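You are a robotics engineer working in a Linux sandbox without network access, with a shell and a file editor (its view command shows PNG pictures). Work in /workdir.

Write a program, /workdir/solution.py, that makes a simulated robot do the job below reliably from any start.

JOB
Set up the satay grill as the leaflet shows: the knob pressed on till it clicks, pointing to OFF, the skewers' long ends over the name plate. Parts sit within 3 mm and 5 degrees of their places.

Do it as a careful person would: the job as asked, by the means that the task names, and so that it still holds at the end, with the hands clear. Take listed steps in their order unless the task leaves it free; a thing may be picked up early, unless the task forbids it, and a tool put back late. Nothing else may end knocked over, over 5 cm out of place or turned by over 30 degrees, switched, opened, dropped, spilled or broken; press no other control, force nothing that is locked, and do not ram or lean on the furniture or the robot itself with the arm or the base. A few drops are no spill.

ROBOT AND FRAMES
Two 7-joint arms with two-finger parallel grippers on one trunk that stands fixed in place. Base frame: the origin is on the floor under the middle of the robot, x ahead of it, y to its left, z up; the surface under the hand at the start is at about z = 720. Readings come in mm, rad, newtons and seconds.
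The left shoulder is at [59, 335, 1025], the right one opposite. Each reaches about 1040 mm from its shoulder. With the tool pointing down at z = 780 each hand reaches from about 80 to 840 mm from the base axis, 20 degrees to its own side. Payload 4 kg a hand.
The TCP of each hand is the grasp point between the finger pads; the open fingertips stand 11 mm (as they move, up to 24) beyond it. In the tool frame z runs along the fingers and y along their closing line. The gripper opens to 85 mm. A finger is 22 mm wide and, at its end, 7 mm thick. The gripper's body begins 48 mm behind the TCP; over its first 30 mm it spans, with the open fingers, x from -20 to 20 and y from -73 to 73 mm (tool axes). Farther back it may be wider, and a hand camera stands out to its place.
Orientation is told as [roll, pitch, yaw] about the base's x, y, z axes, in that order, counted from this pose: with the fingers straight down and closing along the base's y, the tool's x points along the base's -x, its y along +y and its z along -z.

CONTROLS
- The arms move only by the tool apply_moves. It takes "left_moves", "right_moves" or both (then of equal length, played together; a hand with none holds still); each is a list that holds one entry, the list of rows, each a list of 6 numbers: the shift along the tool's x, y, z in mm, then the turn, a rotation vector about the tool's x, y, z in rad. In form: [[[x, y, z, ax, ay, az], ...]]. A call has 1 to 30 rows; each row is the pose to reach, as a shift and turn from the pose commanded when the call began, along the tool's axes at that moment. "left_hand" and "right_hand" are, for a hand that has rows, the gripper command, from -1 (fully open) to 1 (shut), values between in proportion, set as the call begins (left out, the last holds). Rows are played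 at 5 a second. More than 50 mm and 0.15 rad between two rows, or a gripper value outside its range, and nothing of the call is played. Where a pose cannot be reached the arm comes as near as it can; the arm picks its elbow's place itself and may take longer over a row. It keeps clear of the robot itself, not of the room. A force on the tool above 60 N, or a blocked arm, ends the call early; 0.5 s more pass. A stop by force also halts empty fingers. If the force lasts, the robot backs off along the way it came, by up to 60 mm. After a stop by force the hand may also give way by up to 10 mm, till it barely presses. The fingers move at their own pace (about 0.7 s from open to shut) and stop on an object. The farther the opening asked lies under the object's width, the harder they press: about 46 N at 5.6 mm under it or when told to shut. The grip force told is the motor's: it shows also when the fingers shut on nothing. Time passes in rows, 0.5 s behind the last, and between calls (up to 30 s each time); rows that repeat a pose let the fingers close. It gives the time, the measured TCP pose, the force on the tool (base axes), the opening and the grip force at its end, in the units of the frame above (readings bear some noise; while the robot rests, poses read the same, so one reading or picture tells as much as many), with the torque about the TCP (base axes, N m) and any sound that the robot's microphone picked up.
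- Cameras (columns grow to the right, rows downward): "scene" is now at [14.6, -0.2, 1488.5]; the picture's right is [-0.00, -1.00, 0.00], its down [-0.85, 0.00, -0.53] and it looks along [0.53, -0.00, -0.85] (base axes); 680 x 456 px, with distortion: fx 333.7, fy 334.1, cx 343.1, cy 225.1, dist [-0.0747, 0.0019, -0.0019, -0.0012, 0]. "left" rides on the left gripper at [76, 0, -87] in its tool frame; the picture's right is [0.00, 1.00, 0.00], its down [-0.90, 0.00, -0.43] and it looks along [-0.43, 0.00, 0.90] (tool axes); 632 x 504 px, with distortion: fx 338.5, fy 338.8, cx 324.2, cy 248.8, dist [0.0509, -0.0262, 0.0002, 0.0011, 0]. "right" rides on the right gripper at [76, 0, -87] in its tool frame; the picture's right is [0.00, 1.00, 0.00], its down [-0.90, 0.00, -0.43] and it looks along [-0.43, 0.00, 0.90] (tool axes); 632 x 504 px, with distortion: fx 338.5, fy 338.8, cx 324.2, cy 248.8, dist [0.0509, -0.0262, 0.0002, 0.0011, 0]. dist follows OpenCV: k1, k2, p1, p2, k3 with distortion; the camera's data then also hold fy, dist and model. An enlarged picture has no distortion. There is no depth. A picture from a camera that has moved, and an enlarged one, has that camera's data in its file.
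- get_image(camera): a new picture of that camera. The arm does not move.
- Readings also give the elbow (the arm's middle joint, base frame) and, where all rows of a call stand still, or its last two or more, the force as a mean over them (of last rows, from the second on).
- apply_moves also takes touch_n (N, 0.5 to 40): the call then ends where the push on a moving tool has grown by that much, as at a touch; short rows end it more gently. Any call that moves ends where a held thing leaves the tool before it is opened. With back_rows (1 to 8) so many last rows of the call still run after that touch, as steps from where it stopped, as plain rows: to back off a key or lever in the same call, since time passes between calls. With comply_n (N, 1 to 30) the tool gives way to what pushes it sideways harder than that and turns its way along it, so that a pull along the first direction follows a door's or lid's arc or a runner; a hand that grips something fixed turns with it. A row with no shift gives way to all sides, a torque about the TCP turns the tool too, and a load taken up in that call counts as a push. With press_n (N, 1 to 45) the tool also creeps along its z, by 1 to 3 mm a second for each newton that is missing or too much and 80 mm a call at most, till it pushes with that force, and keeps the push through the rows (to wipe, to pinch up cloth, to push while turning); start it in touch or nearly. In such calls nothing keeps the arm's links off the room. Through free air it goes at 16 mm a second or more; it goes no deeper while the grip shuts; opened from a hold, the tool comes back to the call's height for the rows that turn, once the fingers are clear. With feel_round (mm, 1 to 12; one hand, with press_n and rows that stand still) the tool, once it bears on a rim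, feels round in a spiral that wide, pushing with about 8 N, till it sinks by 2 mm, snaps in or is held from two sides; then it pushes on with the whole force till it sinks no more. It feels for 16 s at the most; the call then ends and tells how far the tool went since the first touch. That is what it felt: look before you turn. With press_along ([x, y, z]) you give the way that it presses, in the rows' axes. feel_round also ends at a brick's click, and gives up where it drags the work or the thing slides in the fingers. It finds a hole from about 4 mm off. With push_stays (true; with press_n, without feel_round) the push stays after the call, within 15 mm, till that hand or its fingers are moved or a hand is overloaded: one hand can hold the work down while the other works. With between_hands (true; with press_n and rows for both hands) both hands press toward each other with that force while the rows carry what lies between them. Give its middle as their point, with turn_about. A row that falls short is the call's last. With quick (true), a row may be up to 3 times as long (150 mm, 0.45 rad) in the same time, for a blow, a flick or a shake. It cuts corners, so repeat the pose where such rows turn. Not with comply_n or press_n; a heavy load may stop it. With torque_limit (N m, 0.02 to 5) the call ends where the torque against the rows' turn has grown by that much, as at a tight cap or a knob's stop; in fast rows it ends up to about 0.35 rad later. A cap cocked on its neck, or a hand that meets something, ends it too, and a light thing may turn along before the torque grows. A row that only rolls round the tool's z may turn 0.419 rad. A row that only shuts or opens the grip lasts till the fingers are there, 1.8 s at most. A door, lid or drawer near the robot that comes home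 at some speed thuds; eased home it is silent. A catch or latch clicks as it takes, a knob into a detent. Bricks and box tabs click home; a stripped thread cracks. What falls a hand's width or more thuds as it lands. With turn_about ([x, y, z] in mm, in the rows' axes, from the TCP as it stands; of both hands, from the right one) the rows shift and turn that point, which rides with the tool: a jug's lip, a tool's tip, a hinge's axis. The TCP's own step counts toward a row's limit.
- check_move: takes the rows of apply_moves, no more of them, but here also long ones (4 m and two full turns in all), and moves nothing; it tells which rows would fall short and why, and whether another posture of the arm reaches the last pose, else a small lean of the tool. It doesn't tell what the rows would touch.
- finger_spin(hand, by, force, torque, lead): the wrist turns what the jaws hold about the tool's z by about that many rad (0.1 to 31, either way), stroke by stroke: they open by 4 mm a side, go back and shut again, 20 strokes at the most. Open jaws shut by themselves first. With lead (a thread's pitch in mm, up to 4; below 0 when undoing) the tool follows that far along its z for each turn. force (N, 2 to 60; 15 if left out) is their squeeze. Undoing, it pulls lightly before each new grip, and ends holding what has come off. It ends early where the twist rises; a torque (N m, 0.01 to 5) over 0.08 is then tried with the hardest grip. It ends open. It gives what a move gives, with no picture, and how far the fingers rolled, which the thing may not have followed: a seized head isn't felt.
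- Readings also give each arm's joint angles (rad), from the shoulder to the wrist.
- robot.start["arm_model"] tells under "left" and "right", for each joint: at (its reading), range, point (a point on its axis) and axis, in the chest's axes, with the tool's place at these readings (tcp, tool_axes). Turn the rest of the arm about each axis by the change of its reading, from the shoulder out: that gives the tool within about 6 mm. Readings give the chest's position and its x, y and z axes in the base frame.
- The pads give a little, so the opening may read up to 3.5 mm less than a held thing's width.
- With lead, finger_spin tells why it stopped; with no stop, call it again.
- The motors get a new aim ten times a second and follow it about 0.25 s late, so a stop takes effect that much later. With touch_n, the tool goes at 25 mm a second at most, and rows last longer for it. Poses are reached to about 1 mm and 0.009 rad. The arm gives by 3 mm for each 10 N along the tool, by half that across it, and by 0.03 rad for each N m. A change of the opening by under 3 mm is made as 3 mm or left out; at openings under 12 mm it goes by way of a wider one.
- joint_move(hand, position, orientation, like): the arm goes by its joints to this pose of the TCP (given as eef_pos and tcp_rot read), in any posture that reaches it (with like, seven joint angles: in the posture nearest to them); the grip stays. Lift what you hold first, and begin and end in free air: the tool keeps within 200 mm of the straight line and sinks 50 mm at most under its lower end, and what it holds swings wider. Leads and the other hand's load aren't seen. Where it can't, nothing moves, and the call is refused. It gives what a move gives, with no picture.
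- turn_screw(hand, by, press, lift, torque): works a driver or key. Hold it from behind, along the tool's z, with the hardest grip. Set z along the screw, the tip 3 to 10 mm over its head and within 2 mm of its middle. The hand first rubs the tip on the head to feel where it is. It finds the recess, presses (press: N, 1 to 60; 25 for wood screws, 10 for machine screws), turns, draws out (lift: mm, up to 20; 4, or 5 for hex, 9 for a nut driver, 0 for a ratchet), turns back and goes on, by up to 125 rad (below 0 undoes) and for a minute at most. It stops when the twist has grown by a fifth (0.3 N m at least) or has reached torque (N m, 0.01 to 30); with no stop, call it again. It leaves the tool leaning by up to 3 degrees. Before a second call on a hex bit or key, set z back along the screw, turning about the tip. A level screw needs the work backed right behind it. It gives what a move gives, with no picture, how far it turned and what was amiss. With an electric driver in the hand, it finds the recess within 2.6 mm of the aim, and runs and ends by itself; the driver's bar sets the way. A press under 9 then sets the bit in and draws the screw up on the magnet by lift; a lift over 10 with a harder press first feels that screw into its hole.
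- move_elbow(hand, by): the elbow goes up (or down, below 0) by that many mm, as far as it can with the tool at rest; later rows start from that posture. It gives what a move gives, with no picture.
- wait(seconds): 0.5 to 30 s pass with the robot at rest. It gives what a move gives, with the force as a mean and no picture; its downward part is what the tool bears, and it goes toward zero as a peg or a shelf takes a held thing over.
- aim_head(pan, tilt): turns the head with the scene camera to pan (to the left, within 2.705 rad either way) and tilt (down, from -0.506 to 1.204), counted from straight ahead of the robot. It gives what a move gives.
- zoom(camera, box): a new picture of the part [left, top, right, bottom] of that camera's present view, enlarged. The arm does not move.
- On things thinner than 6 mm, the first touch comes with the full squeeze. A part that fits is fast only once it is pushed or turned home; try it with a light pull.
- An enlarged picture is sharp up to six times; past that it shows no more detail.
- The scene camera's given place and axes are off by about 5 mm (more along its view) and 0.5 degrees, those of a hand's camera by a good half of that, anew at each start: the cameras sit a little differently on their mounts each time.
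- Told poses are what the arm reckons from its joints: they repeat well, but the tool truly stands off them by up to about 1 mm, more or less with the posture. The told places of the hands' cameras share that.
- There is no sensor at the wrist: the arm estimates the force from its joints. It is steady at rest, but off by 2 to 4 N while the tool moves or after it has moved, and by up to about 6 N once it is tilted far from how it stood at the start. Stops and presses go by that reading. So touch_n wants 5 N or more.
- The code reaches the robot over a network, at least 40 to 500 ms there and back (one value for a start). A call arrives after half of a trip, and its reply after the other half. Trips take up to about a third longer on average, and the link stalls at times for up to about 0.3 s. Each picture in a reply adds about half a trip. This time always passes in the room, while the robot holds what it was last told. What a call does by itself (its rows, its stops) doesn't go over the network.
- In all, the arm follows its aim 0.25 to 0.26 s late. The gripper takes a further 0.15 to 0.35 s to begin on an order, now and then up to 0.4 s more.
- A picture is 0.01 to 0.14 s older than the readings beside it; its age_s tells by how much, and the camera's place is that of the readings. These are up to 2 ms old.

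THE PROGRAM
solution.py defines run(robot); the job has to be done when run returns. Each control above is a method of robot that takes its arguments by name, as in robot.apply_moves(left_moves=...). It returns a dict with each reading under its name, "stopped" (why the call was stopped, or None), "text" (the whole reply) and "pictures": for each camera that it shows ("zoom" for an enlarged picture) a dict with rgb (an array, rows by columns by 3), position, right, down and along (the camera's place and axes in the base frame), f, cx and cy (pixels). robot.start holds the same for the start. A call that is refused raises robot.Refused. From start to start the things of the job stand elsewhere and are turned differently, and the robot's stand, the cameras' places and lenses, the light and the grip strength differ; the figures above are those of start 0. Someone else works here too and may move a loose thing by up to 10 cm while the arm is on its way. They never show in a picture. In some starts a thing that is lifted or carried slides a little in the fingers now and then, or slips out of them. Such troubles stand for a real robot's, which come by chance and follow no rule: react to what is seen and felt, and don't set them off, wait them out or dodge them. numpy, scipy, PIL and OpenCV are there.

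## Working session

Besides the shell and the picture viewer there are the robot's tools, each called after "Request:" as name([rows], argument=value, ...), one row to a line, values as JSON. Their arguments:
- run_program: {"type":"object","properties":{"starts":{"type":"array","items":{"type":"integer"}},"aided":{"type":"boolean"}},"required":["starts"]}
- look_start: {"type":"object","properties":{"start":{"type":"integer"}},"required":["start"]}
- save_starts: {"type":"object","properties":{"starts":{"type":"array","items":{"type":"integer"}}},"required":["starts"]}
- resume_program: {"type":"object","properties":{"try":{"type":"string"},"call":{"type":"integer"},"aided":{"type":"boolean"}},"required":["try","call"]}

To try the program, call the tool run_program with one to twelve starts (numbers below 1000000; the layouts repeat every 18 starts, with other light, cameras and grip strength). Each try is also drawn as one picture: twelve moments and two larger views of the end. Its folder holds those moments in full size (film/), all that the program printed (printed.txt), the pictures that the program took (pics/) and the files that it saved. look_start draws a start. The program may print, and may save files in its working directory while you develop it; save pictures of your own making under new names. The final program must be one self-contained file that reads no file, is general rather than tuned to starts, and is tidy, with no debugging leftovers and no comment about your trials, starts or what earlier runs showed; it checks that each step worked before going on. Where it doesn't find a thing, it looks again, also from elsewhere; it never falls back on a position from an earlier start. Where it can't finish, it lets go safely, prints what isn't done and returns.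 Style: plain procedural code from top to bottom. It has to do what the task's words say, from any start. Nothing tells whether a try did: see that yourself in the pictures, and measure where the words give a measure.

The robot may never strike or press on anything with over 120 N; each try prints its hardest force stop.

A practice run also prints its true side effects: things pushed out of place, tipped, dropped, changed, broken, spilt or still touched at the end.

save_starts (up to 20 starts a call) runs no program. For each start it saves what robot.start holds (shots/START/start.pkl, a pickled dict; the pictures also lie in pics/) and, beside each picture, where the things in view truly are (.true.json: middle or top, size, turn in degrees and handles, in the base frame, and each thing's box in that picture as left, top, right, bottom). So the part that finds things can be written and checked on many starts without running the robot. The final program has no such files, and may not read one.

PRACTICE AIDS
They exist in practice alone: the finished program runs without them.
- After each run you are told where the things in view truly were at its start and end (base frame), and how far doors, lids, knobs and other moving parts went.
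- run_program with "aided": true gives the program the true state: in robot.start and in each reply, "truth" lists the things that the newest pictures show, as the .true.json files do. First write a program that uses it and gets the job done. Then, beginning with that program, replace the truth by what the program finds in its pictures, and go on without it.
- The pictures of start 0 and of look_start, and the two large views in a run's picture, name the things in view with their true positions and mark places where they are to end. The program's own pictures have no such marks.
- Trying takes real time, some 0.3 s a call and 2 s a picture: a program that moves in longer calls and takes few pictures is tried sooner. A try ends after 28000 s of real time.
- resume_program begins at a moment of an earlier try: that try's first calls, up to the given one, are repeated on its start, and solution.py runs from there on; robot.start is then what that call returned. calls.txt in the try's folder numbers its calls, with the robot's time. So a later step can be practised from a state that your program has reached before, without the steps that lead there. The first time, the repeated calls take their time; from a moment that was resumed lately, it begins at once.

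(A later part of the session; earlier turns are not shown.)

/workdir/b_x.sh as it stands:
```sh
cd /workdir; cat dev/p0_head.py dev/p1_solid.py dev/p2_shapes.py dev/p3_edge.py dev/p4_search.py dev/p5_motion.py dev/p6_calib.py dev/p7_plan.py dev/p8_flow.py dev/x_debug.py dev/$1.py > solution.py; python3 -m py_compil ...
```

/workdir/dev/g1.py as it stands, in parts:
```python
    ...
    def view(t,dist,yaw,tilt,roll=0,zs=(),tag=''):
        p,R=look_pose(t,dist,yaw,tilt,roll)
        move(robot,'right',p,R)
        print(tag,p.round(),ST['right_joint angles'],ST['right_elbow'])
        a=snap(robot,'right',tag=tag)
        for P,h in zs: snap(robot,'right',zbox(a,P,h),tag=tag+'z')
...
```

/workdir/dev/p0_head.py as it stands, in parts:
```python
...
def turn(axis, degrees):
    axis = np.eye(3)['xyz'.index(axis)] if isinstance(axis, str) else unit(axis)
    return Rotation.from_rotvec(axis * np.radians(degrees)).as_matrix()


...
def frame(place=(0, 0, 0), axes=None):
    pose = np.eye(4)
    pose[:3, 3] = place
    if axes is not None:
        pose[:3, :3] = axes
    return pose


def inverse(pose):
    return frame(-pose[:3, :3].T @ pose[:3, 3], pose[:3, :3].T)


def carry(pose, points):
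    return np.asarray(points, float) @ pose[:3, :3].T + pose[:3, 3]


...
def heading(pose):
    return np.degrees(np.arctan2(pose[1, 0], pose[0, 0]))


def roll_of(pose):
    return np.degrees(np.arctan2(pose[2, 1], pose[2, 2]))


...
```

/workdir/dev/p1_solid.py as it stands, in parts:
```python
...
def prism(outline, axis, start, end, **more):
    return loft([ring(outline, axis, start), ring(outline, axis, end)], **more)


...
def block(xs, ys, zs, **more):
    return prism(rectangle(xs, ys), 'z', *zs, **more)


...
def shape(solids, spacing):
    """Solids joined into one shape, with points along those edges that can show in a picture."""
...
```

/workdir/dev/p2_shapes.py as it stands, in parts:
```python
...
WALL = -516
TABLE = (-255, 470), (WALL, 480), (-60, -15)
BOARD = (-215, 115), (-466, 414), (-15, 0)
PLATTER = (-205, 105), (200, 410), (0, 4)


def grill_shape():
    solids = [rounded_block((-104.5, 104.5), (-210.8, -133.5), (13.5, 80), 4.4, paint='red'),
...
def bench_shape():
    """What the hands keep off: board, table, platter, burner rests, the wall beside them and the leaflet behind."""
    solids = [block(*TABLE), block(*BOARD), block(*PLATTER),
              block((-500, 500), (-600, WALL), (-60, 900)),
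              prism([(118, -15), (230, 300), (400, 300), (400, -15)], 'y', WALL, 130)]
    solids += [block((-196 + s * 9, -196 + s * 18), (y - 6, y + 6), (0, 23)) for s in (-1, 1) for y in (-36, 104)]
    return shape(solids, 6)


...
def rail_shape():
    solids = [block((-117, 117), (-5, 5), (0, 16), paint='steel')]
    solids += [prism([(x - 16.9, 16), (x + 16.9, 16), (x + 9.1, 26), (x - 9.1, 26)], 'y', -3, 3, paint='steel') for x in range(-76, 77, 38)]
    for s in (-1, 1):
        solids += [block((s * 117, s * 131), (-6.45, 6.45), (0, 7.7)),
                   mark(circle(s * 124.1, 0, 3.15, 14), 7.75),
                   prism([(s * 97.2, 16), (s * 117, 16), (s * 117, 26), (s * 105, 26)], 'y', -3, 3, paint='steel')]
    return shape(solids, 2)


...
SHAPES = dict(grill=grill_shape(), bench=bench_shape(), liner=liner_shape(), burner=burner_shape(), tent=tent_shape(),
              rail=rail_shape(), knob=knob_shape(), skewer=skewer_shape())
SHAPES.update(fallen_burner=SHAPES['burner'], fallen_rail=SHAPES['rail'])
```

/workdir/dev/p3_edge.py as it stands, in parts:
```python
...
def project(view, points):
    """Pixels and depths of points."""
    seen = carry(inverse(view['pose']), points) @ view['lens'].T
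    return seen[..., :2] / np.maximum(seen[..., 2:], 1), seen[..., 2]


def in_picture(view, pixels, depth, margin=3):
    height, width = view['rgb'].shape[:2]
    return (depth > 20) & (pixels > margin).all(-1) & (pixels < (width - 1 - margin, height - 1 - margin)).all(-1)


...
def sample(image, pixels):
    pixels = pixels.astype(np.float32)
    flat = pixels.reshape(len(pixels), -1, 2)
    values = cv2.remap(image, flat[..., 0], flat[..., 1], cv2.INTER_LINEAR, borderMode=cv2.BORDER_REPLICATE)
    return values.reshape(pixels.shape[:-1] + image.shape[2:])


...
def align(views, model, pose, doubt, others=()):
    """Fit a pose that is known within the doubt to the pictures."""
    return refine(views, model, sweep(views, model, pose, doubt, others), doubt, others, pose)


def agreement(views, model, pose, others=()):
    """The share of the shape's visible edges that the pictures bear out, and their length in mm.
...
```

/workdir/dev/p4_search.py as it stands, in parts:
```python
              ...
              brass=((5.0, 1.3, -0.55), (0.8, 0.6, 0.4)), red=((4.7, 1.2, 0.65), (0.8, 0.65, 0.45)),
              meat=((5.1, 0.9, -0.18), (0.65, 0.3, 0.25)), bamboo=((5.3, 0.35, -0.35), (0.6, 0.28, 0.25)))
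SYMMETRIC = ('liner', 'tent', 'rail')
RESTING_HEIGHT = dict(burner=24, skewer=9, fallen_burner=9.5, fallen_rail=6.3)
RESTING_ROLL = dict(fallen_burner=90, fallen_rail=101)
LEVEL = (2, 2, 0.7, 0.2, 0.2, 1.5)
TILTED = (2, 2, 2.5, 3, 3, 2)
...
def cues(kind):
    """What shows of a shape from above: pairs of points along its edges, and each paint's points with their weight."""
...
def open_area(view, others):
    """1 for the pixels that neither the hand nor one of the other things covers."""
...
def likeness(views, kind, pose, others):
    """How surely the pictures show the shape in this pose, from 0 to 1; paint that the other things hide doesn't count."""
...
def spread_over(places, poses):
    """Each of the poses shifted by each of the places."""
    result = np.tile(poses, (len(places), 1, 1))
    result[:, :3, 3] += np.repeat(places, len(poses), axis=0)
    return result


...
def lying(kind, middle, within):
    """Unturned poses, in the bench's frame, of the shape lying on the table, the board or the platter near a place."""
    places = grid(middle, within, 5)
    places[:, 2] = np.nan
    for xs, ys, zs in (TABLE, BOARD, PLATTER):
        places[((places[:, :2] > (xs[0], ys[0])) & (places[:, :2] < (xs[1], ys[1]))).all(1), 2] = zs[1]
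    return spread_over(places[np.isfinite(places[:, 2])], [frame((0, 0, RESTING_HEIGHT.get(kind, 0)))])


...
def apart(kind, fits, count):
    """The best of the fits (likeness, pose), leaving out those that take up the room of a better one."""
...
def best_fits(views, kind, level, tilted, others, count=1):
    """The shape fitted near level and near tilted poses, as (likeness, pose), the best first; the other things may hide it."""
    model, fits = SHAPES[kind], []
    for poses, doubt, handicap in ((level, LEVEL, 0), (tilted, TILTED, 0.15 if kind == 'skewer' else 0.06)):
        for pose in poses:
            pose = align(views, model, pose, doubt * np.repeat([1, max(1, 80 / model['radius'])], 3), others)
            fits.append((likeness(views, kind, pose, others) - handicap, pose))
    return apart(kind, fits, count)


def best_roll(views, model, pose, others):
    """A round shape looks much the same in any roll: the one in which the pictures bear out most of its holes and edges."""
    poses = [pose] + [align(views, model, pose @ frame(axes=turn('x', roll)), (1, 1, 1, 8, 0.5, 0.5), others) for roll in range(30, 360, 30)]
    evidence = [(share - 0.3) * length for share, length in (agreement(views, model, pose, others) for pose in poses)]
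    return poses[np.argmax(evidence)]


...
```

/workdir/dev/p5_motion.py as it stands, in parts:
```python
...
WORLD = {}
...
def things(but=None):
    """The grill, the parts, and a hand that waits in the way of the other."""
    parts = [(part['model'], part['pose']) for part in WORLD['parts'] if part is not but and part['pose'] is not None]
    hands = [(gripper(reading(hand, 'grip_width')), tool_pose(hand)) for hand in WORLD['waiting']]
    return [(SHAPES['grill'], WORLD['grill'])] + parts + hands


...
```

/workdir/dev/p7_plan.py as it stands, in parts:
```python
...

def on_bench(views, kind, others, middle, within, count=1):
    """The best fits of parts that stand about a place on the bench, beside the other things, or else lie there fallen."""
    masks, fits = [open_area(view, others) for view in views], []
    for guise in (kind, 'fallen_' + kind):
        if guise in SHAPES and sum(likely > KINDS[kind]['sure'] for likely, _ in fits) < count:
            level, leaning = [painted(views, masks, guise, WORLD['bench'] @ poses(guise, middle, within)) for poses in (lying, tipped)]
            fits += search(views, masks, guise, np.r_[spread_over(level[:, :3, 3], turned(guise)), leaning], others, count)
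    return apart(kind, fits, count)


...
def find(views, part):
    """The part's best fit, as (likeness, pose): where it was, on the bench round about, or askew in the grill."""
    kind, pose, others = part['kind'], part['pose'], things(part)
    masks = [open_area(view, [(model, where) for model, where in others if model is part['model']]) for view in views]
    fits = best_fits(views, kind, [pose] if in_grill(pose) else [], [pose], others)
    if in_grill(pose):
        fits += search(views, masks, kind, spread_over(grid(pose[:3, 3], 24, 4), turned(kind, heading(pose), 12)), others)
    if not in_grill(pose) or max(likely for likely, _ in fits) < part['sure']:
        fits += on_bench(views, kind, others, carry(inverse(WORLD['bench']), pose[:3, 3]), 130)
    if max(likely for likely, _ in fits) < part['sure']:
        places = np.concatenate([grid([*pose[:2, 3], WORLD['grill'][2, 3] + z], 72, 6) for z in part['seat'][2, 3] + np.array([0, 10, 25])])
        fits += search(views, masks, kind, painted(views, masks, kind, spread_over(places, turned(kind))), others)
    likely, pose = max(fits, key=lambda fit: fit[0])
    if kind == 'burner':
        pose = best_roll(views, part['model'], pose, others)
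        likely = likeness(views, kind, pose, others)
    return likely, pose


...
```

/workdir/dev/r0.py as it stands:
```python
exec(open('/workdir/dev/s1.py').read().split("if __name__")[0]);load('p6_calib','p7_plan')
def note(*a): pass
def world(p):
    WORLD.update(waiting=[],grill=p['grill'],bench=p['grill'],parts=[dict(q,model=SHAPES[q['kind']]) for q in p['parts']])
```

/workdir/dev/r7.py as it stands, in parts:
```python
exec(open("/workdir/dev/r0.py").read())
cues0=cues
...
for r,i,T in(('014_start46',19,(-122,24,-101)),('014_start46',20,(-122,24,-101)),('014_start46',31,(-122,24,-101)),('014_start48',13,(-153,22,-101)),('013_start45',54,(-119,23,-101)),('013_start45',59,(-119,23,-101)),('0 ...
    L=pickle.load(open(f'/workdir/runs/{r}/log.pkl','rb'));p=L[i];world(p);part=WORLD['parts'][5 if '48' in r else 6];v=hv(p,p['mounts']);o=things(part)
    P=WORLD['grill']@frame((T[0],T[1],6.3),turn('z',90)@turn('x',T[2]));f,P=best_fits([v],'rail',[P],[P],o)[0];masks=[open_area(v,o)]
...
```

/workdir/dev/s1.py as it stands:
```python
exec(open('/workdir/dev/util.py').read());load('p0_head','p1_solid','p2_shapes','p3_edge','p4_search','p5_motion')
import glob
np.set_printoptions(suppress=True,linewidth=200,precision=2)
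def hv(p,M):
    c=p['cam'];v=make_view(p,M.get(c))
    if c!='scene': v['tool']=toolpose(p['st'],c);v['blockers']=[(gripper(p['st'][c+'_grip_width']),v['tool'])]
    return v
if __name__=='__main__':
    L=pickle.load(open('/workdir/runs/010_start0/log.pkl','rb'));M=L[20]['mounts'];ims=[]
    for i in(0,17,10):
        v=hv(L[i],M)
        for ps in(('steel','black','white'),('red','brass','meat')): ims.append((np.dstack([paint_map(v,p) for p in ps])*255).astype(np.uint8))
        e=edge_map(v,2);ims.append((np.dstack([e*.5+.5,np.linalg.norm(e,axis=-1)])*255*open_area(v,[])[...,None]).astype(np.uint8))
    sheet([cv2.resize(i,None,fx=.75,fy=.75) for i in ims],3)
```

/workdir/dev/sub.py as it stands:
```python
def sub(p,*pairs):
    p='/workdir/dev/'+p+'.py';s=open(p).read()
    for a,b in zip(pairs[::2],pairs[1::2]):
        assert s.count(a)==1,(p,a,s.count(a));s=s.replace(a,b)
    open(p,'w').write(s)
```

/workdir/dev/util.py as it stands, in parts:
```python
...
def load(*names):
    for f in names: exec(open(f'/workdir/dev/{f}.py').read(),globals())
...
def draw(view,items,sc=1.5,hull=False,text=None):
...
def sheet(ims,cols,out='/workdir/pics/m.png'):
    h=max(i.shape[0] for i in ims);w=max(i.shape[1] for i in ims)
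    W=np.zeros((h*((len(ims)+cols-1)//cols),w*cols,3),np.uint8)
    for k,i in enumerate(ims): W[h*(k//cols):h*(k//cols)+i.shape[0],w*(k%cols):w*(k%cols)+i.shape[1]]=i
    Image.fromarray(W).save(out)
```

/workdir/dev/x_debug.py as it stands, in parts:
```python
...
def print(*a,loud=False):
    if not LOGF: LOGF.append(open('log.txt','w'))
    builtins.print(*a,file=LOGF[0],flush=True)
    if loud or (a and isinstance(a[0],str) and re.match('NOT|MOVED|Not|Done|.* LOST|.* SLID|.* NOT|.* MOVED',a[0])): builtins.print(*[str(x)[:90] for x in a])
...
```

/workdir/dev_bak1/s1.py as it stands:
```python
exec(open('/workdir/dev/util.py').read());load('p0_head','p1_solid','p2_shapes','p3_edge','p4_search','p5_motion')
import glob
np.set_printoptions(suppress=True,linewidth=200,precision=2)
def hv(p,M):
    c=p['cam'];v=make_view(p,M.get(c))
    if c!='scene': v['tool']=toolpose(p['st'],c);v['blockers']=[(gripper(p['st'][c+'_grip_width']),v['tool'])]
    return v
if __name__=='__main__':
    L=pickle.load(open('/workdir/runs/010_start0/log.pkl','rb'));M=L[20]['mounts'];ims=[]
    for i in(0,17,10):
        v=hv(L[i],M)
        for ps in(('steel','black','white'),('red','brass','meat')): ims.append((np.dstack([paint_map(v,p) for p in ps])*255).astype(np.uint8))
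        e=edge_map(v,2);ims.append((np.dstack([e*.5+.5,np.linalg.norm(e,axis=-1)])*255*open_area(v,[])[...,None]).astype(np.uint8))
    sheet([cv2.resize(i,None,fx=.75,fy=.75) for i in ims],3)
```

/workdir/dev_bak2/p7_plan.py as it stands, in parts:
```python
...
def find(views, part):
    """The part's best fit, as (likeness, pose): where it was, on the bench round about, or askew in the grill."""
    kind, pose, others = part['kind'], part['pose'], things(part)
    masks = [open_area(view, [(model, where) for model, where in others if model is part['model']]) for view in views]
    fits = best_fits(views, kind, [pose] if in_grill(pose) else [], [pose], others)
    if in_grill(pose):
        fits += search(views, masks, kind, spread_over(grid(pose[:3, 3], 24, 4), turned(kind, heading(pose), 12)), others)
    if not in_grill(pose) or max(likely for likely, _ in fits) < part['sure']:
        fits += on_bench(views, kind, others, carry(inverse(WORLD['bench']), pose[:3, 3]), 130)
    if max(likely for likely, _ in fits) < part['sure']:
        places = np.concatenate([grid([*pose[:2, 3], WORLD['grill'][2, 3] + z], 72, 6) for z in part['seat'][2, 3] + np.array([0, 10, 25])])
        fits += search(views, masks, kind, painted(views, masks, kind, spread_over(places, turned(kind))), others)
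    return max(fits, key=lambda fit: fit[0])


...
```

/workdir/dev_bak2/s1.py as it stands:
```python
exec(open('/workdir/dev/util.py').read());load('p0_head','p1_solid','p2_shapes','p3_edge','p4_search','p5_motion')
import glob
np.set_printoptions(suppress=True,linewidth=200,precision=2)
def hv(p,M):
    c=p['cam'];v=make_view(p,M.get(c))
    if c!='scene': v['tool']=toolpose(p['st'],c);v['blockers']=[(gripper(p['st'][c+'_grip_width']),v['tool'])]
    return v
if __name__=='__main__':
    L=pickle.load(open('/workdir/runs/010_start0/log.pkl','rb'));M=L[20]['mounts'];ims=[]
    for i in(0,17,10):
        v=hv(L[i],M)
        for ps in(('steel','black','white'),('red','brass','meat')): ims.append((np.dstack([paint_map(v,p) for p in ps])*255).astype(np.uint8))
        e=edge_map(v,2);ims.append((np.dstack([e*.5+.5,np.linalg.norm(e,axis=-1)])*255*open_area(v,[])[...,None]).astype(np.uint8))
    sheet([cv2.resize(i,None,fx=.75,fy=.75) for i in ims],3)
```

Request:
run_program(starts=[45,46,47,48], aided=true)

```text
start 45: the program ran to its end; ended at 633 s after 178 calls; force stops 0; side effects: sg burner on the floor; picture: runs/015_start45/film.png
truly, at the start (base frame, mm): drip liner middle [490.0, -516.0, 744.0], turned -9.0 degrees; burner tube middle [339.0, -20.0, 756.0], turned -90.0 degrees; flame tent middle [348.0, -356.0, 751.0], turned 130.0 degrees; flame tent middle [485.0, -351.0, 751.0], turned 0.0 degrees; flame tent middle [595.0, -351.0, 751.0], turned 0.0 degrees; notched rail middle [426.0, -30.0, 748.0], turned -90.0 degrees; notched rail middle [383.0, -30.0, 748.0], turned -90.0 degrees; satay skewer middle [360.0, 250.0, 748.0], turned 0.0 degrees; satay skewer middle [410.0, 250.0, 748.0], turned 0.0 degrees; satay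 skewer middle [460.0, 250.0, 748.0], turned 0.0 degrees; satay skewer middle [510.0, 250.0, 748.0], turned 0.0 degrees; satay skewer middle [560.0, 250.0, 748.0], turned 0.0 degrees; satay skewer middle [610.0, 250.0, 748.0], turned 0.0 degrees; grill knob middle [332.0, -194.0, 749.0], turned 26.0 degrees; grill body middle [535.0, -94.0, 784.0], turned -90.0 degrees; leaf platter middle [485.0, 251.0, 737.0], turned -90.0 degrees
truly, at the end (base frame, mm): drip liner middle [490.0, -516.0, 744.0], turned -9.0 degrees; burner tube middle [266.0, 164.0, 11.0], turned -96.0 degrees; flame tent middle [348.0, -356.0, 751.0], turned 130.0 degrees; flame tent middle [485.0, -351.0, 751.0], turned 0.0 degrees; flame tent middle [595.0, -351.0, 751.0], turned 0.0 degrees; notched rail middle [458.0, -31.0, 740.0], turned -90.0 degrees; notched rail middle [597.0, -55.0, 833.0], turned -90.0 degrees; satay skewer middle [360.0, 250.0, 748.0], turned 0.0 degrees; satay skewer middle [410.0, 250.0, 748.0], turned 0.0 degrees; satay skewer middle [460.0, 250.0, 748.0], turned 0.0 degrees; satay skewer middle [510.0, 250.0, 748.0], turned 0.0 degrees; satay skewer middle [560.0, 250.0, 748.0], turned 0.0 degrees; satay skewer middle [610.0, 250.0, 748.0], turned 0.0 degrees; grill knob middle [332.0, -194.0, 749.0], turned 26.0 degrees; leaf platter middle [485.0, 251.0, 737.0], turned -90.0 degrees; grill body middle [535.0, -94.0, 784.0], turned -90.0 degrees
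NOTE 143.5 heard: thud, thud
DROPPED burner 85 -33
burner MOVED or unsure 16 0.21 [ 61.84 -34.51 -55.38] [-86.91   0.64   0.29]
burner MOVED or unsure 17 0.2 [103.69 -34.4  -55.65] [-89.45   0.     0.08]
burner MOVED or unsure 18 0.2 [105.19 -33.61 -54.04] [-89.33   0.34   0.06]
burner MOVED or unsure 22 0.36 [116.24   2.03  40.31] [134.21  -1.23 117.68]
burner MOVED or unsure 23 0.3 [ 0.03  3.01 -0.43] [-2.49 -0.01  0.12]
burner MOVED or unsure 24 0.3 [ 93.04 -10.68  -3.94] [-8.23 -0.18 -0.38]
FITTED burner False right
DROPPED rail 89 -23
FITTED rail True right
NOTE 456.4 heard: thud
DROPPED rail 79 -21
rail MOVED or unsure 34 0.24 [-113.67   11.66   12.73] [  -0.46 -115.25 -137.68]
rail MOVED or unsure 35 0.15 [-115.65   -0.57   -3.91] [ 0.07  2.43 -1.28]
rail MOVED or unsure 36 0.14 [  78.47  -39.9  -166.49] [  -2.72 -148.16   38.72]
rail MOVED or unsure 40 0.35 [115.55   6.64  40.48] [ -0.83 -79.5   15.86]
rail MOVED or unsure 41 0.26 [-0.01  0.72 -0.19] [-0.01 -0.28 -0.7 ]
rail MOVED or unsure 42 0.2 [117.76  -1.01   0.63] [ 0.02 -0.01 -0.03]
FITTED rail False right
Not done: test. Still to fit: liner, burner, tent, tent, tent, rail, knob, skewer, skewer, skewer, skewer, skewer, skewe

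start 46: the program crashed; ended at 346 s after 124 calls; force stops 0; side effects: sg comb is still touched; picture: runs/015_start46/film.png
truly, at the start (base frame, mm): drip liner middle [585.0, -525.0, 744.0], turned 0.0 degrees; burner tube middle [439.0, -70.0, 756.0], turned -90.0 degrees; flame tent middle [466.0, -412.0, 751.0], turned -62.0 degrees; flame tent middle [585.0, -401.0, 751.0], turned 0.0 degrees; flame tent middle [695.0, -401.0, 751.0], turned 0.0 degrees; notched rail middle [526.0, -80.0, 748.0], turned -90.0 degrees; notched rail middle [483.0, -80.0, 748.0], turned -90.0 degrees; satay skewer middle [460.0, 200.0, 748.0], turned 0.0 degrees; satay skewer middle [510.0, 200.0, 748.0], turned 0.0 degrees; satay skewer middle [560.0, 200.0, 748.0], turned 0.0 degrees; satay skewer middle [610.0, 200.0, 748.0], turned 0.0 degrees; satay skewer middle [660.0, 200.0, 748.0], turned 0.0 degrees; satay skewer middle [710.0, 200.0, 748.0], turned 0.0 degrees; grill knob middle [445.0, -254.0, 749.0], turned 66.0 degrees; leaf platter middle [585.0, 201.0, 737.0], turned -90.0 degrees; grill body middle [635.0, -144.0, 784.0], turned -90.0 degrees
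truly, at the end (base frame, mm): drip liner middle [585.0, -525.0, 744.0], turned 0.0 degrees; burner tube middle [635.0, -106.0, 782.0], turned -90.0 degrees; flame tent middle [466.0, -412.0, 751.0], turned -62.0 degrees; flame tent middle [585.0, -401.0, 751.0], turned 0.0 degrees; flame tent middle [695.0, -401.0, 751.0], turned 0.0 degrees; notched rail middle [526.0, -80.0, 748.0], turned -90.0 degrees; notched rail middle [470.0, 10.0, 932.0], turned -179.0 degrees; satay skewer middle [460.0, 200.0, 748.0], turned 0.0 degrees; satay skewer middle [510.0, 200.0, 748.0], turned 0.0 degrees; satay skewer middle [560.0, 200.0, 748.0], turned 0.0 degrees; satay skewer middle [610.0, 200.0, 748.0], turned 0.0 degrees; satay skewer middle [660.0, 200.0, 748.0], turned 0.0 degrees; satay skewer middle [710.0, 200.0, 748.0], turned 0.0 degrees; grill knob middle [445.0, -254.0, 749.0], turned 66.0 degrees; leaf platter middle [585.0, 201.0, 737.0], turned -90.0 degrees; grill board middle [585.0, -130.0, 739.0], turned -90.0 degrees
DROPPED burner 88 -40
burner MOVED or unsure 16 0.46 [ -1.09 -18.6  -52.03] [75.2   0.91 -1.01]
burner MOVED or unsure 17 0.48 [ 0.11 46.07 11.02] [-59.88  -0.26   0.49]
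FITTED burner True right
NOTE 271.1 heard: thud
DROPPED rail 103 -20
rail MOVED or unsure 25 0.44 [ 1.77 -4.48  7.43] [120.42  -1.55  -0.95]
Traceback (most recent call last):
  File "solution.py", line 1650, in run
    try: _run(robot)
         ~~~~^^^^^^^
  File "solution.py", line 1570, in run
    trouble = set_up_grill()
  File "solution.py", line 1669, in set_up_grill
    part['fitted']=fit_part(part);print('FITTED',part['kind'],part['fitted'],part['hand'],loud=True)
                   ~~~~~~~~^^^^^^
  File "solution.py", line 1530, in fit_part
    if not ((direct or pass_over(part, plan)) and deliver(part)):
                       ~~~~~~~~~^^^^^^^^^^^^
  File "solution.py", line 1501, in pass_over
    taken = offered and grips(hand) and take_over(part)
                                        ~~~~~~~~~^^^^^^
  File "solution.py", line 1481, in take_over
    note('offered', passed, view, passed['pose'], passed['likeness'], tool_pose(giver) @ part['held'])
    ~~~~^^^^^^^^^^^^^^^^^^^^^^^^^^^^^^^^^^^^^^^^^^^^^^^^^^^^^^^^^^^^^^^^^^^^^^^^^^^^^^^^^^^^^^^^^^^^^^
  File "solution.py", line 1626, in note
    LOG[-1]['tag']+=f' {kind} {what}';LOG[-1].setdefault('fits',{})[what]=(kind,a[1],[i for i,p in enumerate(WORLD['parts']) if p is part][0])
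                                                                                     ~~~~~~~~~~~~~~~~~~~~~~~~~~~~~~~~~~~~~~~~~~~~~~~~~~~~~^^^
IndexError: list index out of range

start 47: the program ran to its end; ended at 446 s after 153 calls; force stops 0; side effects: none; picture: runs/015_start47/film.png
truly, at the start (base frame, mm): drip liner middle [487.0, -447.0, 744.0], turned 170.0 degrees; burner tube middle [389.0, 30.0, 756.0], turned -90.0 degrees; flame tent middle [425.0, -301.0, 751.0], turned 0.0 degrees; flame tent middle [535.0, -301.0, 751.0], turned 0.0 degrees; flame tent middle [645.0, -301.0, 751.0], turned 0.0 degrees; notched rail middle [476.0, 20.0, 748.0], turned -90.0 degrees; notched rail middle [433.0, 20.0, 748.0], turned -90.0 degrees; satay skewer middle [410.0, 300.0, 748.0], turned 0.0 degrees; satay skewer middle [460.0, 300.0, 748.0], turned 0.0 degrees; satay skewer middle [510.0, 300.0, 748.0], turned 0.0 degrees; satay skewer middle [560.0, 300.0, 748.0], turned 0.0 degrees; satay skewer middle [610.0, 300.0, 748.0], turned 0.0 degrees; satay skewer middle [660.0, 300.0, 748.0], turned 0.0 degrees; grill knob middle [373.0, -213.0, 749.0], turned 102.0 degrees; grill body middle [585.0, -44.0, 784.0], turned -90.0 degrees; grill board middle [535.0, -30.0, 739.0], turned -90.0 degrees
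truly, at the end (base frame, mm): drip liner middle [487.0, -447.0, 744.0], turned 170.0 degrees; burner tube middle [585.0, -5.0, 782.0], turned -90.0 degrees; flame tent middle [425.0, -301.0, 751.0], turned 0.0 degrees; flame tent middle [535.0, -301.0, 751.0], turned 0.0 degrees; flame tent middle [645.0, -301.0, 751.0], turned 0.0 degrees; notched rail middle [647.0, -5.0, 833.0], turned -90.0 degrees; notched rail middle [418.0, 19.0, 749.0], turned -91.0 degrees; satay skewer middle [410.0, 300.0, 748.0], turned 0.0 degrees; satay skewer middle [460.0, 300.0, 748.0], turned 0.0 degrees; satay skewer middle [510.0, 300.0, 748.0], turned 0.0 degrees; satay skewer middle [560.0, 300.0, 748.0], turned 0.0 degrees; satay skewer middle [610.0, 300.0, 748.0], turned 0.0 degrees; satay skewer middle [660.0, 300.0, 748.0], turned 0.0 degrees; grill knob middle [373.0, -213.0, 749.0], turned 102.0 degrees; leaf platter middle [535.0, 301.0, 737.0], turned -90.0 degrees; grill body middle [585.0, -44.0, 784.0], turned -90.0 degrees
DROPPED burner 88 41
burner NOT lifted #17
FITTED burner True right
DROPPED rail 78 -18
rail MOVED or unsure 26 0.19 [-33.08 -17.96  -5.95] [18.1   0.04 -0.27]
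rail MOVED or unsure 27 0.46 [-0.54 40.41 13.87] [18.11  0.04 -0.05]
FITTED rail True right
rail MOVED or unsure 32 0.31 [  46.93 -188.12    0.36] [78.08 78.04 69.96]
rail MOVED or unsure 33 0.22 [127.85 -17.48 -35.73] [-77.66 -78.73 -70.36]
rail MOVED or unsure 34 0.15 [ 0.01 -1.15  0.5 ] [-0.03  0.03  0.7 ]
rail MOVED or unsure 38 0.21 [-59.85   3.51  -1.93] [0.02 1.12 1.9 ]
rail MOVED or unsure 39 0.16 [49.08 -5.7   0.49] [ 0.04  0.42 -2.17]
rail MOVED or unsure 40 0.15 [ 43.23 123.89  45.08] [-78.69 -76.83 -66.06]
FITTED rail False right
Not done: test. Still to fit: liner, tent, tent, tent, rail, knob, skewer, skewer, skewer, skewer, skewer, skewer

start 48: the program ran to its end; ended at 602 s after 173 calls; force stops 0; side effects: sg burner on the floor; picture: runs/015_start48/film.png
truly, at the start (base frame, mm): drip liner middle [554.0, -445.0, 744.0], turned -157.0 degrees; burner tube middle [439.0, 30.0, 756.0], turned -90.0 degrees; flame tent middle [475.0, -301.0, 751.0], turned 0.0 degrees; flame tent middle [585.0, -301.0, 751.0], turned 0.0 degrees; flame tent middle [718.0, -297.0, 751.0], turned -175.0 degrees; notched rail middle [526.0, 20.0, 748.0], turned -90.0 degrees; notched rail middle [483.0, 20.0, 748.0], turned -90.0 degrees; satay skewer middle [460.0, 300.0, 748.0], turned 0.0 degrees; satay skewer middle [510.0, 300.0, 748.0], turned 0.0 degrees; satay skewer middle [560.0, 300.0, 748.0], turned 0.0 degrees; satay skewer middle [610.0, 300.0, 748.0], turned 0.0 degrees; satay skewer middle [660.0, 300.0, 748.0], turned 0.0 degrees; satay skewer middle [710.0, 300.0, 748.0], turned 0.0 degrees; grill knob middle [493.0, -166.0, 749.0], turned 104.0 degrees; grill body middle [635.0, -44.0, 784.0], turned -90.0 degrees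; grill board middle [585.0, -30.0, 739.0], turned -90.0 degrees
truly, at the end (base frame, mm): drip liner middle [554.0, -445.0, 744.0], turned -157.0 degrees; burner tube middle [311.0, 108.0, 8.0], turned -77.0 degrees; flame tent middle [475.0, -301.0, 751.0], turned 0.0 degrees; flame tent middle [585.0, -301.0, 751.0], turned 0.0 degrees; flame tent middle [718.0, -297.0, 751.0], turned -175.0 degrees; notched rail middle [556.0, 20.0, 740.0], turned -86.0 degrees; notched rail middle [696.0, -6.0, 833.0], turned -90.0 degrees; satay skewer middle [460.0, 300.0, 748.0], turned 0.0 degrees; satay skewer middle [510.0, 300.0, 748.0], turned 0.0 degrees; satay skewer middle [560.0, 300.0, 748.0], turned 0.0 degrees; satay skewer middle [610.0, 300.0, 748.0], turned 0.0 degrees; satay skewer middle [660.0, 300.0, 748.0], turned 0.0 degrees; satay skewer middle [710.0, 300.0, 748.0], turned 0.0 degrees; grill knob middle [493.0, -166.0, 749.0], turned 104.0 degrees; leaf platter middle [585.0, 301.0, 737.0], turned -90.0 degrees; grill body middle [635.0, -44.0, 784.0], turned -90.0 degrees
NOTE 132.5 heard: thud, thud
DROPPED burner 71 -33
burner MOVED or unsure 16 0.19 [123.35 -47.89 -51.63] [-41.3  -83.85  39.45]
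burner MOVED or unsure 17 0.24 [130.6  -34.35 -54.34] [-87.68  -0.21  -0.16]
burner MOVED or unsure 18 0.25 [134.45   5.53  -2.31] [18.45 -0.1  -6.51]
burner MOVED or unsure 25 0.27 [-125.25    2.25    0.2 ] [  2.53 179.04  -0.03]
burner MOVED or unsure 26 0.27 [-0.2  -1.96 -0.65] [ 3.46  0.14 -0.6 ]
burner MOVED or unsure 27 0.22 [-101.48   -0.71   -0.15] [-3.46 -0.26  0.81]
FITTED burner False right
DROPPED rail 87 21
FITTED rail True right
DROPPED rail 99 22
rail MOVED or unsure 37 0.14 [11.54 51.89 97.84] [-21.79   0.19  -0.1 ]
rail MOVED or unsure 38 0.27 [-75.55  11.39   3.96] [   3.48 -155.41  -84.87]
rail MOVED or unsure 39 0.27 [-38.33   0.39  -0.04] [0.   0.12 0.23]
rail MOVED or unsure 43 0.2 [-124.92   -5.1     4.72] [-8.66  2.15  1.87]
rail MOVED or unsure 44 0.22 [-124.65  -22.97   16.35] [-121.78   -1.3     5.01]
rail MOVED or unsure 45 0.19 [-100.45    6.67   19.66] [ 11.97   3.22 -15.69]
FITTED rail False right
Not done: test. Still to fit: liner, burner, tent, tent, tent, rail, knob, skewer, skewer, skewer, skewer, skewer, skewe
```

```bash
cd /workdir; export OMP_NUM_THREADS=1 OPENBLAS_NUM_THREADS=1; cat > dev/ov2.py <<'E'
exec(open("/workdir/dev/r0.py").read())
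ims=[]
for a in sys.argv[3:]:
    r,ids=a.split(':');r=r.replace('_','_start');L=pickle.load(open('/workdir/runs/'+r+'/log.pkl','rb'))
    for i in map(int,ids.split(',')):
        p=L[i];v=hv(p,p['mounts']);it=[(SHAPES['grill' if w=='grill' else f[0]],f[1]) for w,f in p.get('fits',{}).items() if w!='grill']
        ims.append(draw(v,it,float(sys.argv[2]),text=f"{r[-2:]} {i} {p['tag']}"))
sheet(ims,int(sys.argv[1]))
E
python3 dev/ov2.py 4 0.75 015_45:34,35,37,40 015_47:26,27,32,33 015_48:37,38,40,43
```

```text
(no output)
```

View /workdir/pics/m.png

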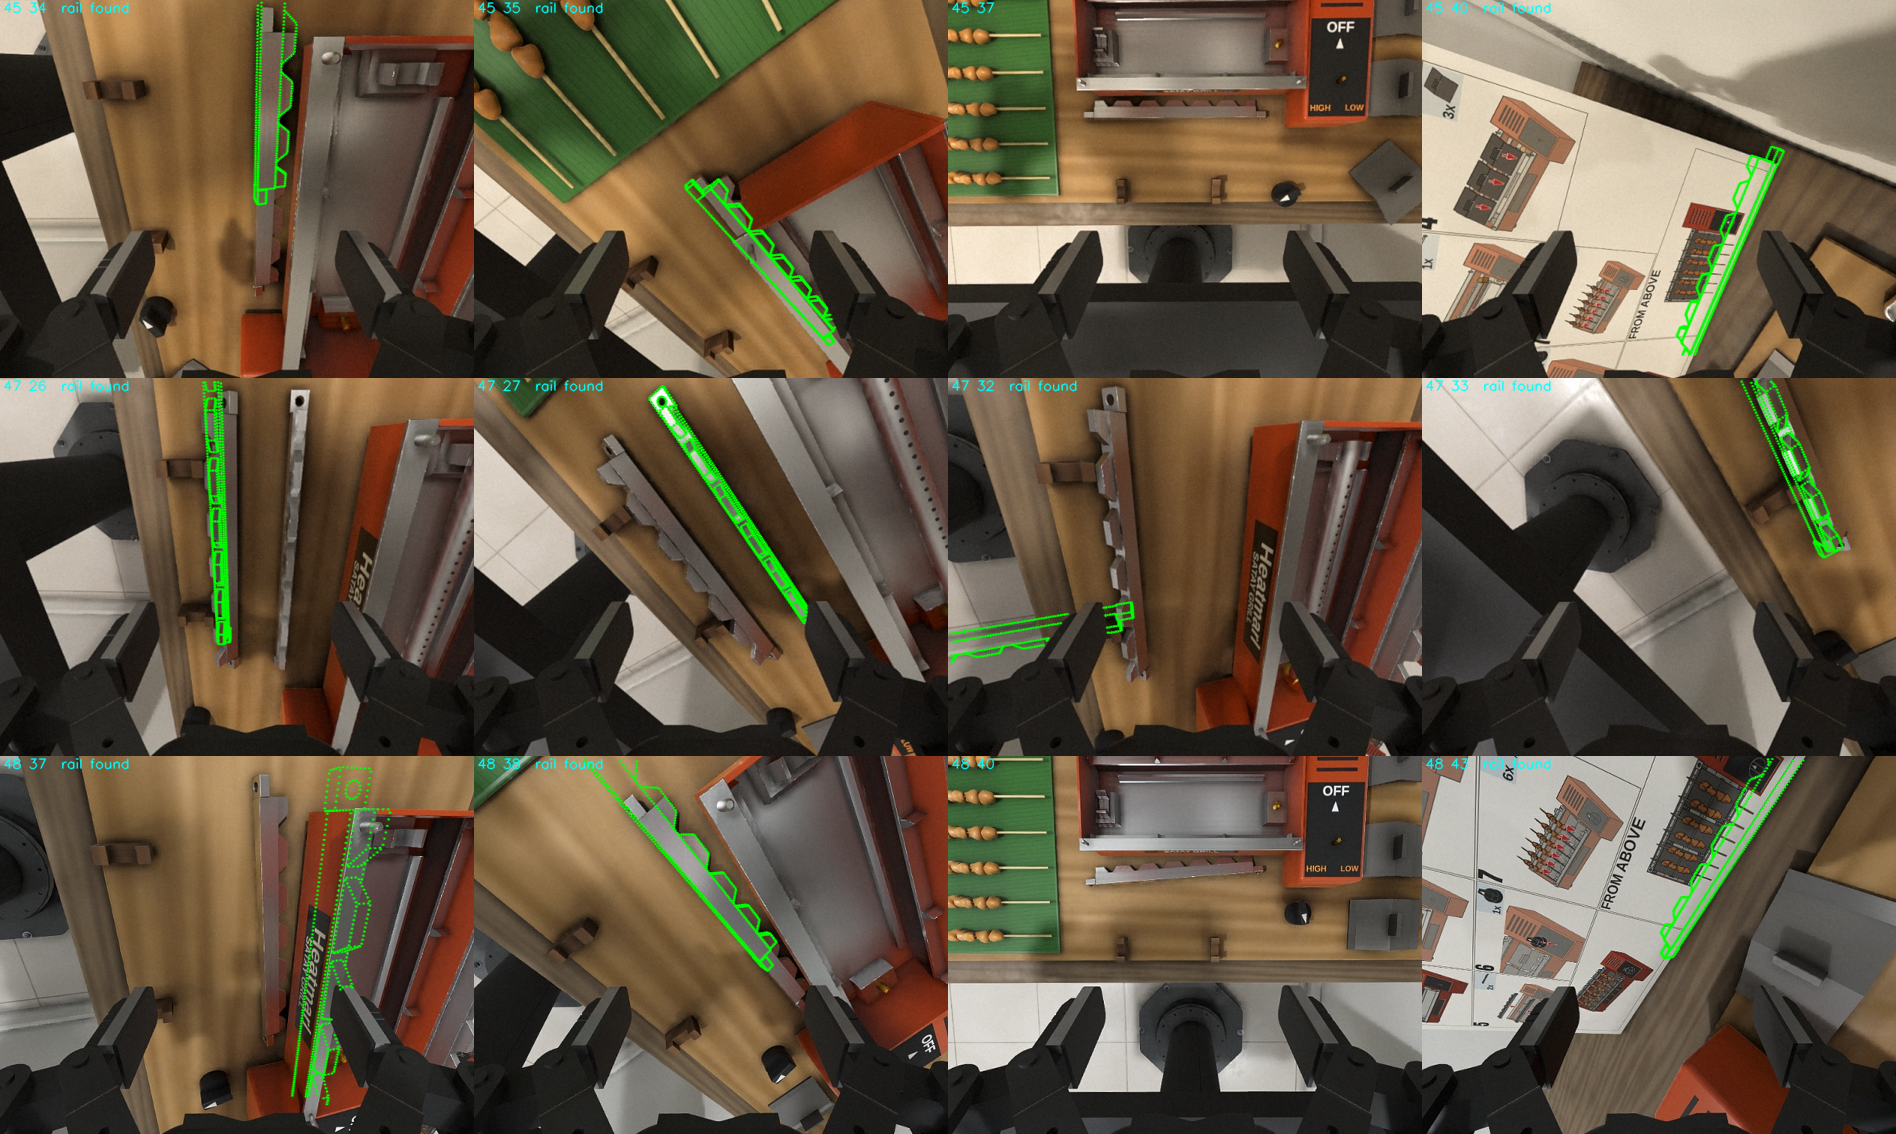

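```bash
cd /workdir; export OMP_NUM_THREADS=1 OPENBLAS_NUM_THREADS=1; cat > dev/r8.py <<'E'
exec(open("/workdir/dev/r0.py").read())
CASES=[('015_start45',(34,35,36,37),6,(458,-31,740),-90,-101),('015_start48',(37,38,39,40),6,(556,20,740),-86,-101),('015_start47',(26,27,32,35),6,(418,19,749),-91,35),('013_start45',(53,54,55),6,(403,-31,740),-90,101),('014_start46',(19,20),6,(500,-81,740),-91,101)]
def true_pose(c,yaw,roll): return frame(c,turn('z',yaw)@turn('x',roll))@frame((0,0,-13))
if __name__=='__main__':
  for r,ids,k,c,yaw,roll in CASES:
    L=pickle.load(open(f'/workdir/runs/{r}/log.pkl','rb'))
    for i in ids:
        p=L[i];world(p);v=hv(p,p['mounts']);m=SHAPES['rail'];P=true_pose(c,yaw,roll)
        o=[t for t in things() if not(t[0] is m and np.linalg.norm(t[1][:3,3]-P[:3,3])<16)][:1]
        P=align([v],m,P,(1,1,1,6,.3,.5),o);pts=carry(P,cues('rail')[1]['steel'][0]);u,d=project(v,pts);ok=in_picture(v,u,d)
        t=sample(v['tones'],u[ok][:,None])[:,0] if ok.any() else np.zeros((1,3))
        b=project(v,carry(WORLD['grill'],[(-140,y,0) for y in(-20,30,80)]))[0];tb=sample(v['tones'],b[:,None])[:,0]
        print(r[-7:],i,'agree',np.round(agreement([v],m,P,o),2),'like',round(likeness([v],'rail',P,o),2),'roll',round(roll_of(P)),'tone',np.median(t,0),'hi',np.percentile(t,85,0)[1:],'board',np.median(tb,0))
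E
python3 dev/r8.py
```

```text
start45 34 agree [   0.66 1227.55] like 0.27 roll -99 tone [4.47 0.4  0.12] hi [0.49 0.3 ] board [ 4.62  0.7  -0.14]
start45 35 agree [  0.63 375.1 ] like 0.23 roll -99 tone [4.43 0.19 0.17] hi [0.25 0.21] board [ 4.64  0.68 -0.16]
start45 36 agree [ 0.93 46.92] like 0.1 roll -115 tone [4.31 0.3  0.2 ] hi [0.46 0.32] board [ 4.75  0.66 -0.14]
start45 37 agree [   0.62 1187.9 ] like 0.28 roll -96 tone [4.64 0.36 0.05] hi [0.47 0.26] board [ 4.68  0.67 -0.14]
start48 37 agree [   0.69 1200.09] like 0.18 roll -100 tone [4.51 0.55 0.24] hi [0.66 0.42] board [ 4.62  0.68 -0.15]
start48 38 agree [   0.66 1220.92] like 0.33 roll -92 tone [4.54 0.27 0.04] hi [0.49 0.26] board [ 4.6   0.65 -0.16]
start48 39 agree [0. 0.] like 0.0 roll -101 tone [4.52 0.35 0.27] hi [0.46 0.3 ] board [ 4.62  0.63 -0.16]
start48 40 agree [   0.66 1187.9 ] like 0.32 roll -98 tone [4.7  0.29 0.06] hi [0.43 0.25] board [ 4.67  0.65 -0.16]
start47 26 agree [   0.62 1567.74] like 0.45 roll 43 tone [4.6  0.08 0.03] hi [0.34 0.09] board [ 4.29  0.56 -0.08]
start47 27 agree [   0.52 1563.14] like 0.39 roll 43 tone [4.7  0.07 0.01] hi [0.33 0.05] board [ 4.25  0.57 -0.07]
start47 32 agree [   0.65 1568.94] like 0.37 roll 43 tone [4.57 0.16 0.06] hi [0.46 0.15] board [ 4.35  0.63 -0.09]
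start47 35 agree [   0.57 1648.2 ] like 0.35 roll 42 tone [4.57 0.18 0.03] hi [0.34 0.09] board [ 4.41  0.65 -0.1 ]
start45 53 agree [   0.73 1181.22] like 0.53 roll 97 tone [ 5.1  -0.02 -0.02] hi [ 0.46 -0.  ] board [ 5.04 -0.01 -0.01]
start45 54 agree [   0.72 1147.1 ] like 0.55 roll 97 tone [ 5.17 -0.02 -0.02] hi [ 0.4  -0.01] board [ 5.17 -0.01 -0.02]
start45 55 agree [   0.72 1236.73] like 0.49 roll 96 tone [ 5.38 -0.03 -0.  ] hi [0.46 0.01] board [ 5.33 -0.03  0.  ]
start46 19 agree [   0.75 1150.95] like 0.6 roll 98 tone [ 4.85 -0.06  0.  ] hi [0.14 0.02] board [ 4.97 -0.06 -0.01]
start46 20 agree [   0.72 1169.97] like 0.54 roll 98 tone [ 5.07 -0.09  0.  ] hi [0.06 0.01] board [ 5.26 -0.1  -0.01]
```

```bash
cd /workdir; python3 - <<'E'
exec(open('dev/sub.py').read())
sub('p2_shapes','''SHAPES.update(fallen_burner=SHAPES['burner'], fallen_rail=SHAPES['rail'])''','''SHAPES.update(fallen_burner=SHAPES['burner'], fallen_rail=SHAPES['rail'], leaning_rail=SHAPES['rail'])''',
'''block((-117, 117), (-5, 5), (0, 16), paint='steel')''','''block((-117, 117), (-5, 5), (0, 16), paint='mirror')''',
'''-3, 3, paint='steel') for x''','''-3, 3, paint='mirror') for x''',
''''y', -3, 3, paint='steel')]''',''''y', -3, 3, paint='mirror')]''',
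'''TABLE = (-255, 470)''','''TABLE = (-255, 400)''')
sub('p4_search','''RESTING_HEIGHT = dict(burner=24, skewer=9, fallen_burner=9.5, fallen_rail=6.3)
RESTING_ROLL = dict(fallen_burner=90, fallen_rail=101)
''','''RESTING_HEIGHT = dict(burner=24, skewer=9, fallen_burner=9.5, fallen_rail=6.3, leaning_rail=4.5)
RESTING_ROLL = dict(fallen_burner=90, fallen_rail=101, leaning_rail=45)
# Moves that leave a shape looking much the same: any roll of the tube, a shift of the rail by whole teeth.
LOOKALIKES = dict(burner=[frame(axes=turn('x', roll)) for roll in range(30, 360, 30)],
                  rail=[frame((38 * teeth, 0, 0)) for teeth in (-3, -2, -1, 1, 2, 3)])
''',
'''meat=((5.1, 0.9, -0.18), (0.65, 0.3, 0.25)), bamboo=((5.3, 0.35, -0.35), (0.6, 0.28, 0.25)))''',
'''meat=((5.1, 0.9, -0.18), (0.65, 0.3, 0.25)), bamboo=((5.3, 0.35, -0.35), (0.6, 0.28, 0.25)),
              mirror=((4.9, 0.17, 0.12), (1.15, 0.48, 0.25)))''',
''' - handicap, pose))
    return apart(kind, fits, count)


def best_roll(views, model, pose, others):
    """A round shape looks much the same in any roll: the one in which the pictures bear out most of its holes and edges."""
    poses = [pose] + [align(views, model, pose @ frame(axes=turn('x', roll)), (1, 1, 1, 8, 0.5, 0.5), others) for roll in range(30, 360, 30)]
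    evidence = [(share - 0.3) * length for share, length in (agreement(views, model, pose, others) for pose in poses)]
    return poses[np.argmax(evidence)]
''',''' - handicap, pose))
    for (_, pose), move in itertools.product(apart(kind, fits, count), LOOKALIKES.get(kind.split('_')[-1], ())):
        pose = align(views, model, pose @ move, (1.5, 1.5, 1.5, 8, 0.7, 0.7), others)
        fits.append((likeness(views, kind, pose, others) - 0.07, pose))
    return apart(kind, fits, count)
''',
'''    return spread_over(places[np.isfinite(places[:, 2])], [frame((0, 0, RESTING_HEIGHT.get(kind, 0)))])
''','''    places = places[np.isfinite(places[:, 2]) & ((places[:, 0] < LEAFLET[0]) | (places[:, 1] > LEAFLET[1]))]
    return spread_over(places, [frame((0, 0, RESTING_HEIGHT.get(kind, 0)))])
''')
sub('p2_shapes','''PLATTER = (-205, 105), (200, 410), (0, 4)
''','''PLATTER = (-205, 105), (200, 410), (0, 4)
LEAFLET = 118, 130
FLOOR = shape([block((-1200, TABLE[0][0] - 8), (-1200, 1200), (-16, -15))], 100)
''','''prism([(118, -15), (230, 300), (400, 300), (400, -15)], 'y', WALL, 130)''','''prism([(LEAFLET[0], -15), (230, 300), (400, 300), (400, -15)], 'y', WALL, LEAFLET[1])''')
sub('p7_plan','''    likely, pose = max(fits, key=lambda fit: fit[0])
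    if kind == 'burner':
        pose = best_roll(views, part['model'], pose, others)
        likely = likeness(views, kind, pose, others)
    return likely, pose
''','''    return max(fits, key=lambda fit: fit[0])
''','''    masks, fits = [open_area(view, others) for view in views], []
    for guise in (kind, 'fallen_' + kind):''','''    masks, fits = [open_area(view, others) * table_area(view) for view in views], []
    for guise in (kind, 'fallen_' + kind, 'leaning_' + kind):''',
'''def on_bench(''','''def table_area(view):
    """1 for the pixels that look at the table rather than past its front edge."""
    height, width = view['rgb'].shape[:2]
    camera = inverse(WORLD['bench']) @ view['pose']
    rays = np.dstack([*np.meshgrid(range(width), range(height)), np.ones((height, width))]) @ np.linalg.inv(view['lens']).T @ camera[:3, :3].T
    x = camera[0, 3] + rays[..., 0] * camera[2, 3] / np.maximum(-rays[..., 2], 1e-6)
    return np.float32(x > TABLE[0][0] - 5)


def on_bench(''')
sub('p2_shapes','''FLOOR = shape([block((-1200, TABLE[0][0] - 8), (-1200, 1200), (-16, -15))], 100)
''','')
sub('x_debug',"[i for i,p in enumerate(WORLD['parts']) if p is part][0])","[i for i,p in enumerate(WORLD['parts']) if p['seat'] is part['seat']][0])")
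E
export OMP_NUM_THREADS=1 OPENBLAS_NUM_THREADS=1; cat > dev/r2.py <<'E'
exec(open("/workdir/dev/r0.py").read());exec(open('/workdir/dev/r8.py').read().split('\n',1)[1].split('if __name')[0])
CASES+=[('014_start48',(13,14),5,(469,17,740),-91,101),('014_start47',(19,20),5,(508,19,740),-90,-101),('014_start49',(19,20),5,(609,20,740),-90,-101),('014_start48',(29,30),1,(437,29,759),-90,-68),('015_start46',(16,17),1,(439,-70,759),-90,-68)]
for r,ids,k,c,yaw,roll in CASES[int(sys.argv[1])::2]:
    L=pickle.load(open(f'/workdir/runs/{r}/log.pkl','rb'))
    for i in ids:
        p=L[i];world(p);v=hv(p,p['mounts']);t=time.time();P=true_pose(c,yaw,roll)
        part=min((q for q in WORLD['parts'] if q['kind']==('burner' if k==1 else 'rail') and not q['fitted']),key=lambda q:0 if q['pose'] is None else np.linalg.norm(q['pose'][:3,3]-P[:3,3]) ) if '014' not in r else WORLD['parts'][p['part']]
        if '013' in r or '015_start47' in r: part=WORLD['parts'][6]
        if '015_start47' in r: WORLD['parts'][5]['pose']=None
        part['pose']=frame((c[0]+(25 if roll>0 else -25),c[1]+5,735+24*(k==1)),turn('z',-90)@turn('x',10))
        f,Q=find([v],part);d=carry(Q,(0,0,13*(k>1)))-c
        print(r[-7:],i,f"{f:.2f} off {d.round()} yaw {heading(Q):.0f} roll {roll_of(Q):.0f}",round(time.time()-t,1))
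E
python3 dev/r2.py 0 > /tmp/a & python3 dev/r2.py 1 > /tmp/b; wait; cat /tmp/a /tmp/b
```

```text
start45 34 0.42 off [-0. -1.  1.] yaw 90 roll 101 4.6
start45 35 0.41 off [-161.  -17.  -12.] yaw -91 roll 134 4.2
start45 36 0.36 off [-156.  206.  -11.] yaw -91 roll 118 5.2
start45 37 0.45 off [ 0. -1.  0.] yaw 90 roll 101 4.0
start47 26 0.44 off [58.  1. -1.] yaw -90 roll -0 2.2
start47 27 0.43 off [57.  1. -1.] yaw -90 roll -0 2.2
start47 32 0.53 off [-1. -1. -0.] yaw -91 roll 45 5.6
start47 35 0.50 off [-1. -1. -1.] yaw -91 roll 45 6.5
start46 19 0.43 off [-101.    8.  -10.] yaw -92 roll 119 5.0
start46 20 0.36 off [-107.   81.  -15.] yaw -91 roll 136 5.6
start47 19 0.31 off [-162.  -36.  -11.] yaw -91 roll 126 10.1
start47 20 0.68 off [-160.   94.  -10.] yaw -86 roll 137 4.6
start48 29 0.56 off [ 2. -0. -0.] yaw -90 roll -69 4.8
start48 30 0.41 off [2. 1. 0.] yaw -90 roll 62 4.1
start48 37 0.35 off [-1.  1.  0.] yaw 94 roll 101 5.0
start48 38 0.50 off [-1. -0.  0.] yaw 94 roll 101 4.5
start48 39 0.38 off [-158.  207.  -11.] yaw -90 roll 131 4.1
start48 40 0.55 off [-1. -0. -0.] yaw 94 roll 101 4.0
start45 53 0.50 off [ 0. -0.  0.] yaw -90 roll 101 4.3
start45 54 0.49 off [-0. -0.  0.] yaw -90 roll 101 4.1
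start45 55 0.48 off [ 0. -1.  1.] yaw -90 roll 101 4.2
start48 13 0.60 off [-1. -0.  0.] yaw -91 roll 101 4.5
start48 14 0.56 off [-1. -0.  0.] yaw -91 roll 101 5.3
start49 19 0.58 off [-161.    6.  -12.] yaw -89 roll 134 4.6
start49 20 0.39 off [-163.   73.  -13.] yaw -88 roll 137 5.0
start46 16 0.44 off [-41.   2. -20.] yaw -91 roll 110 4.4
start46 17 0.27 off [-15. -58. -16.] yaw -91 roll 90 11.6
```

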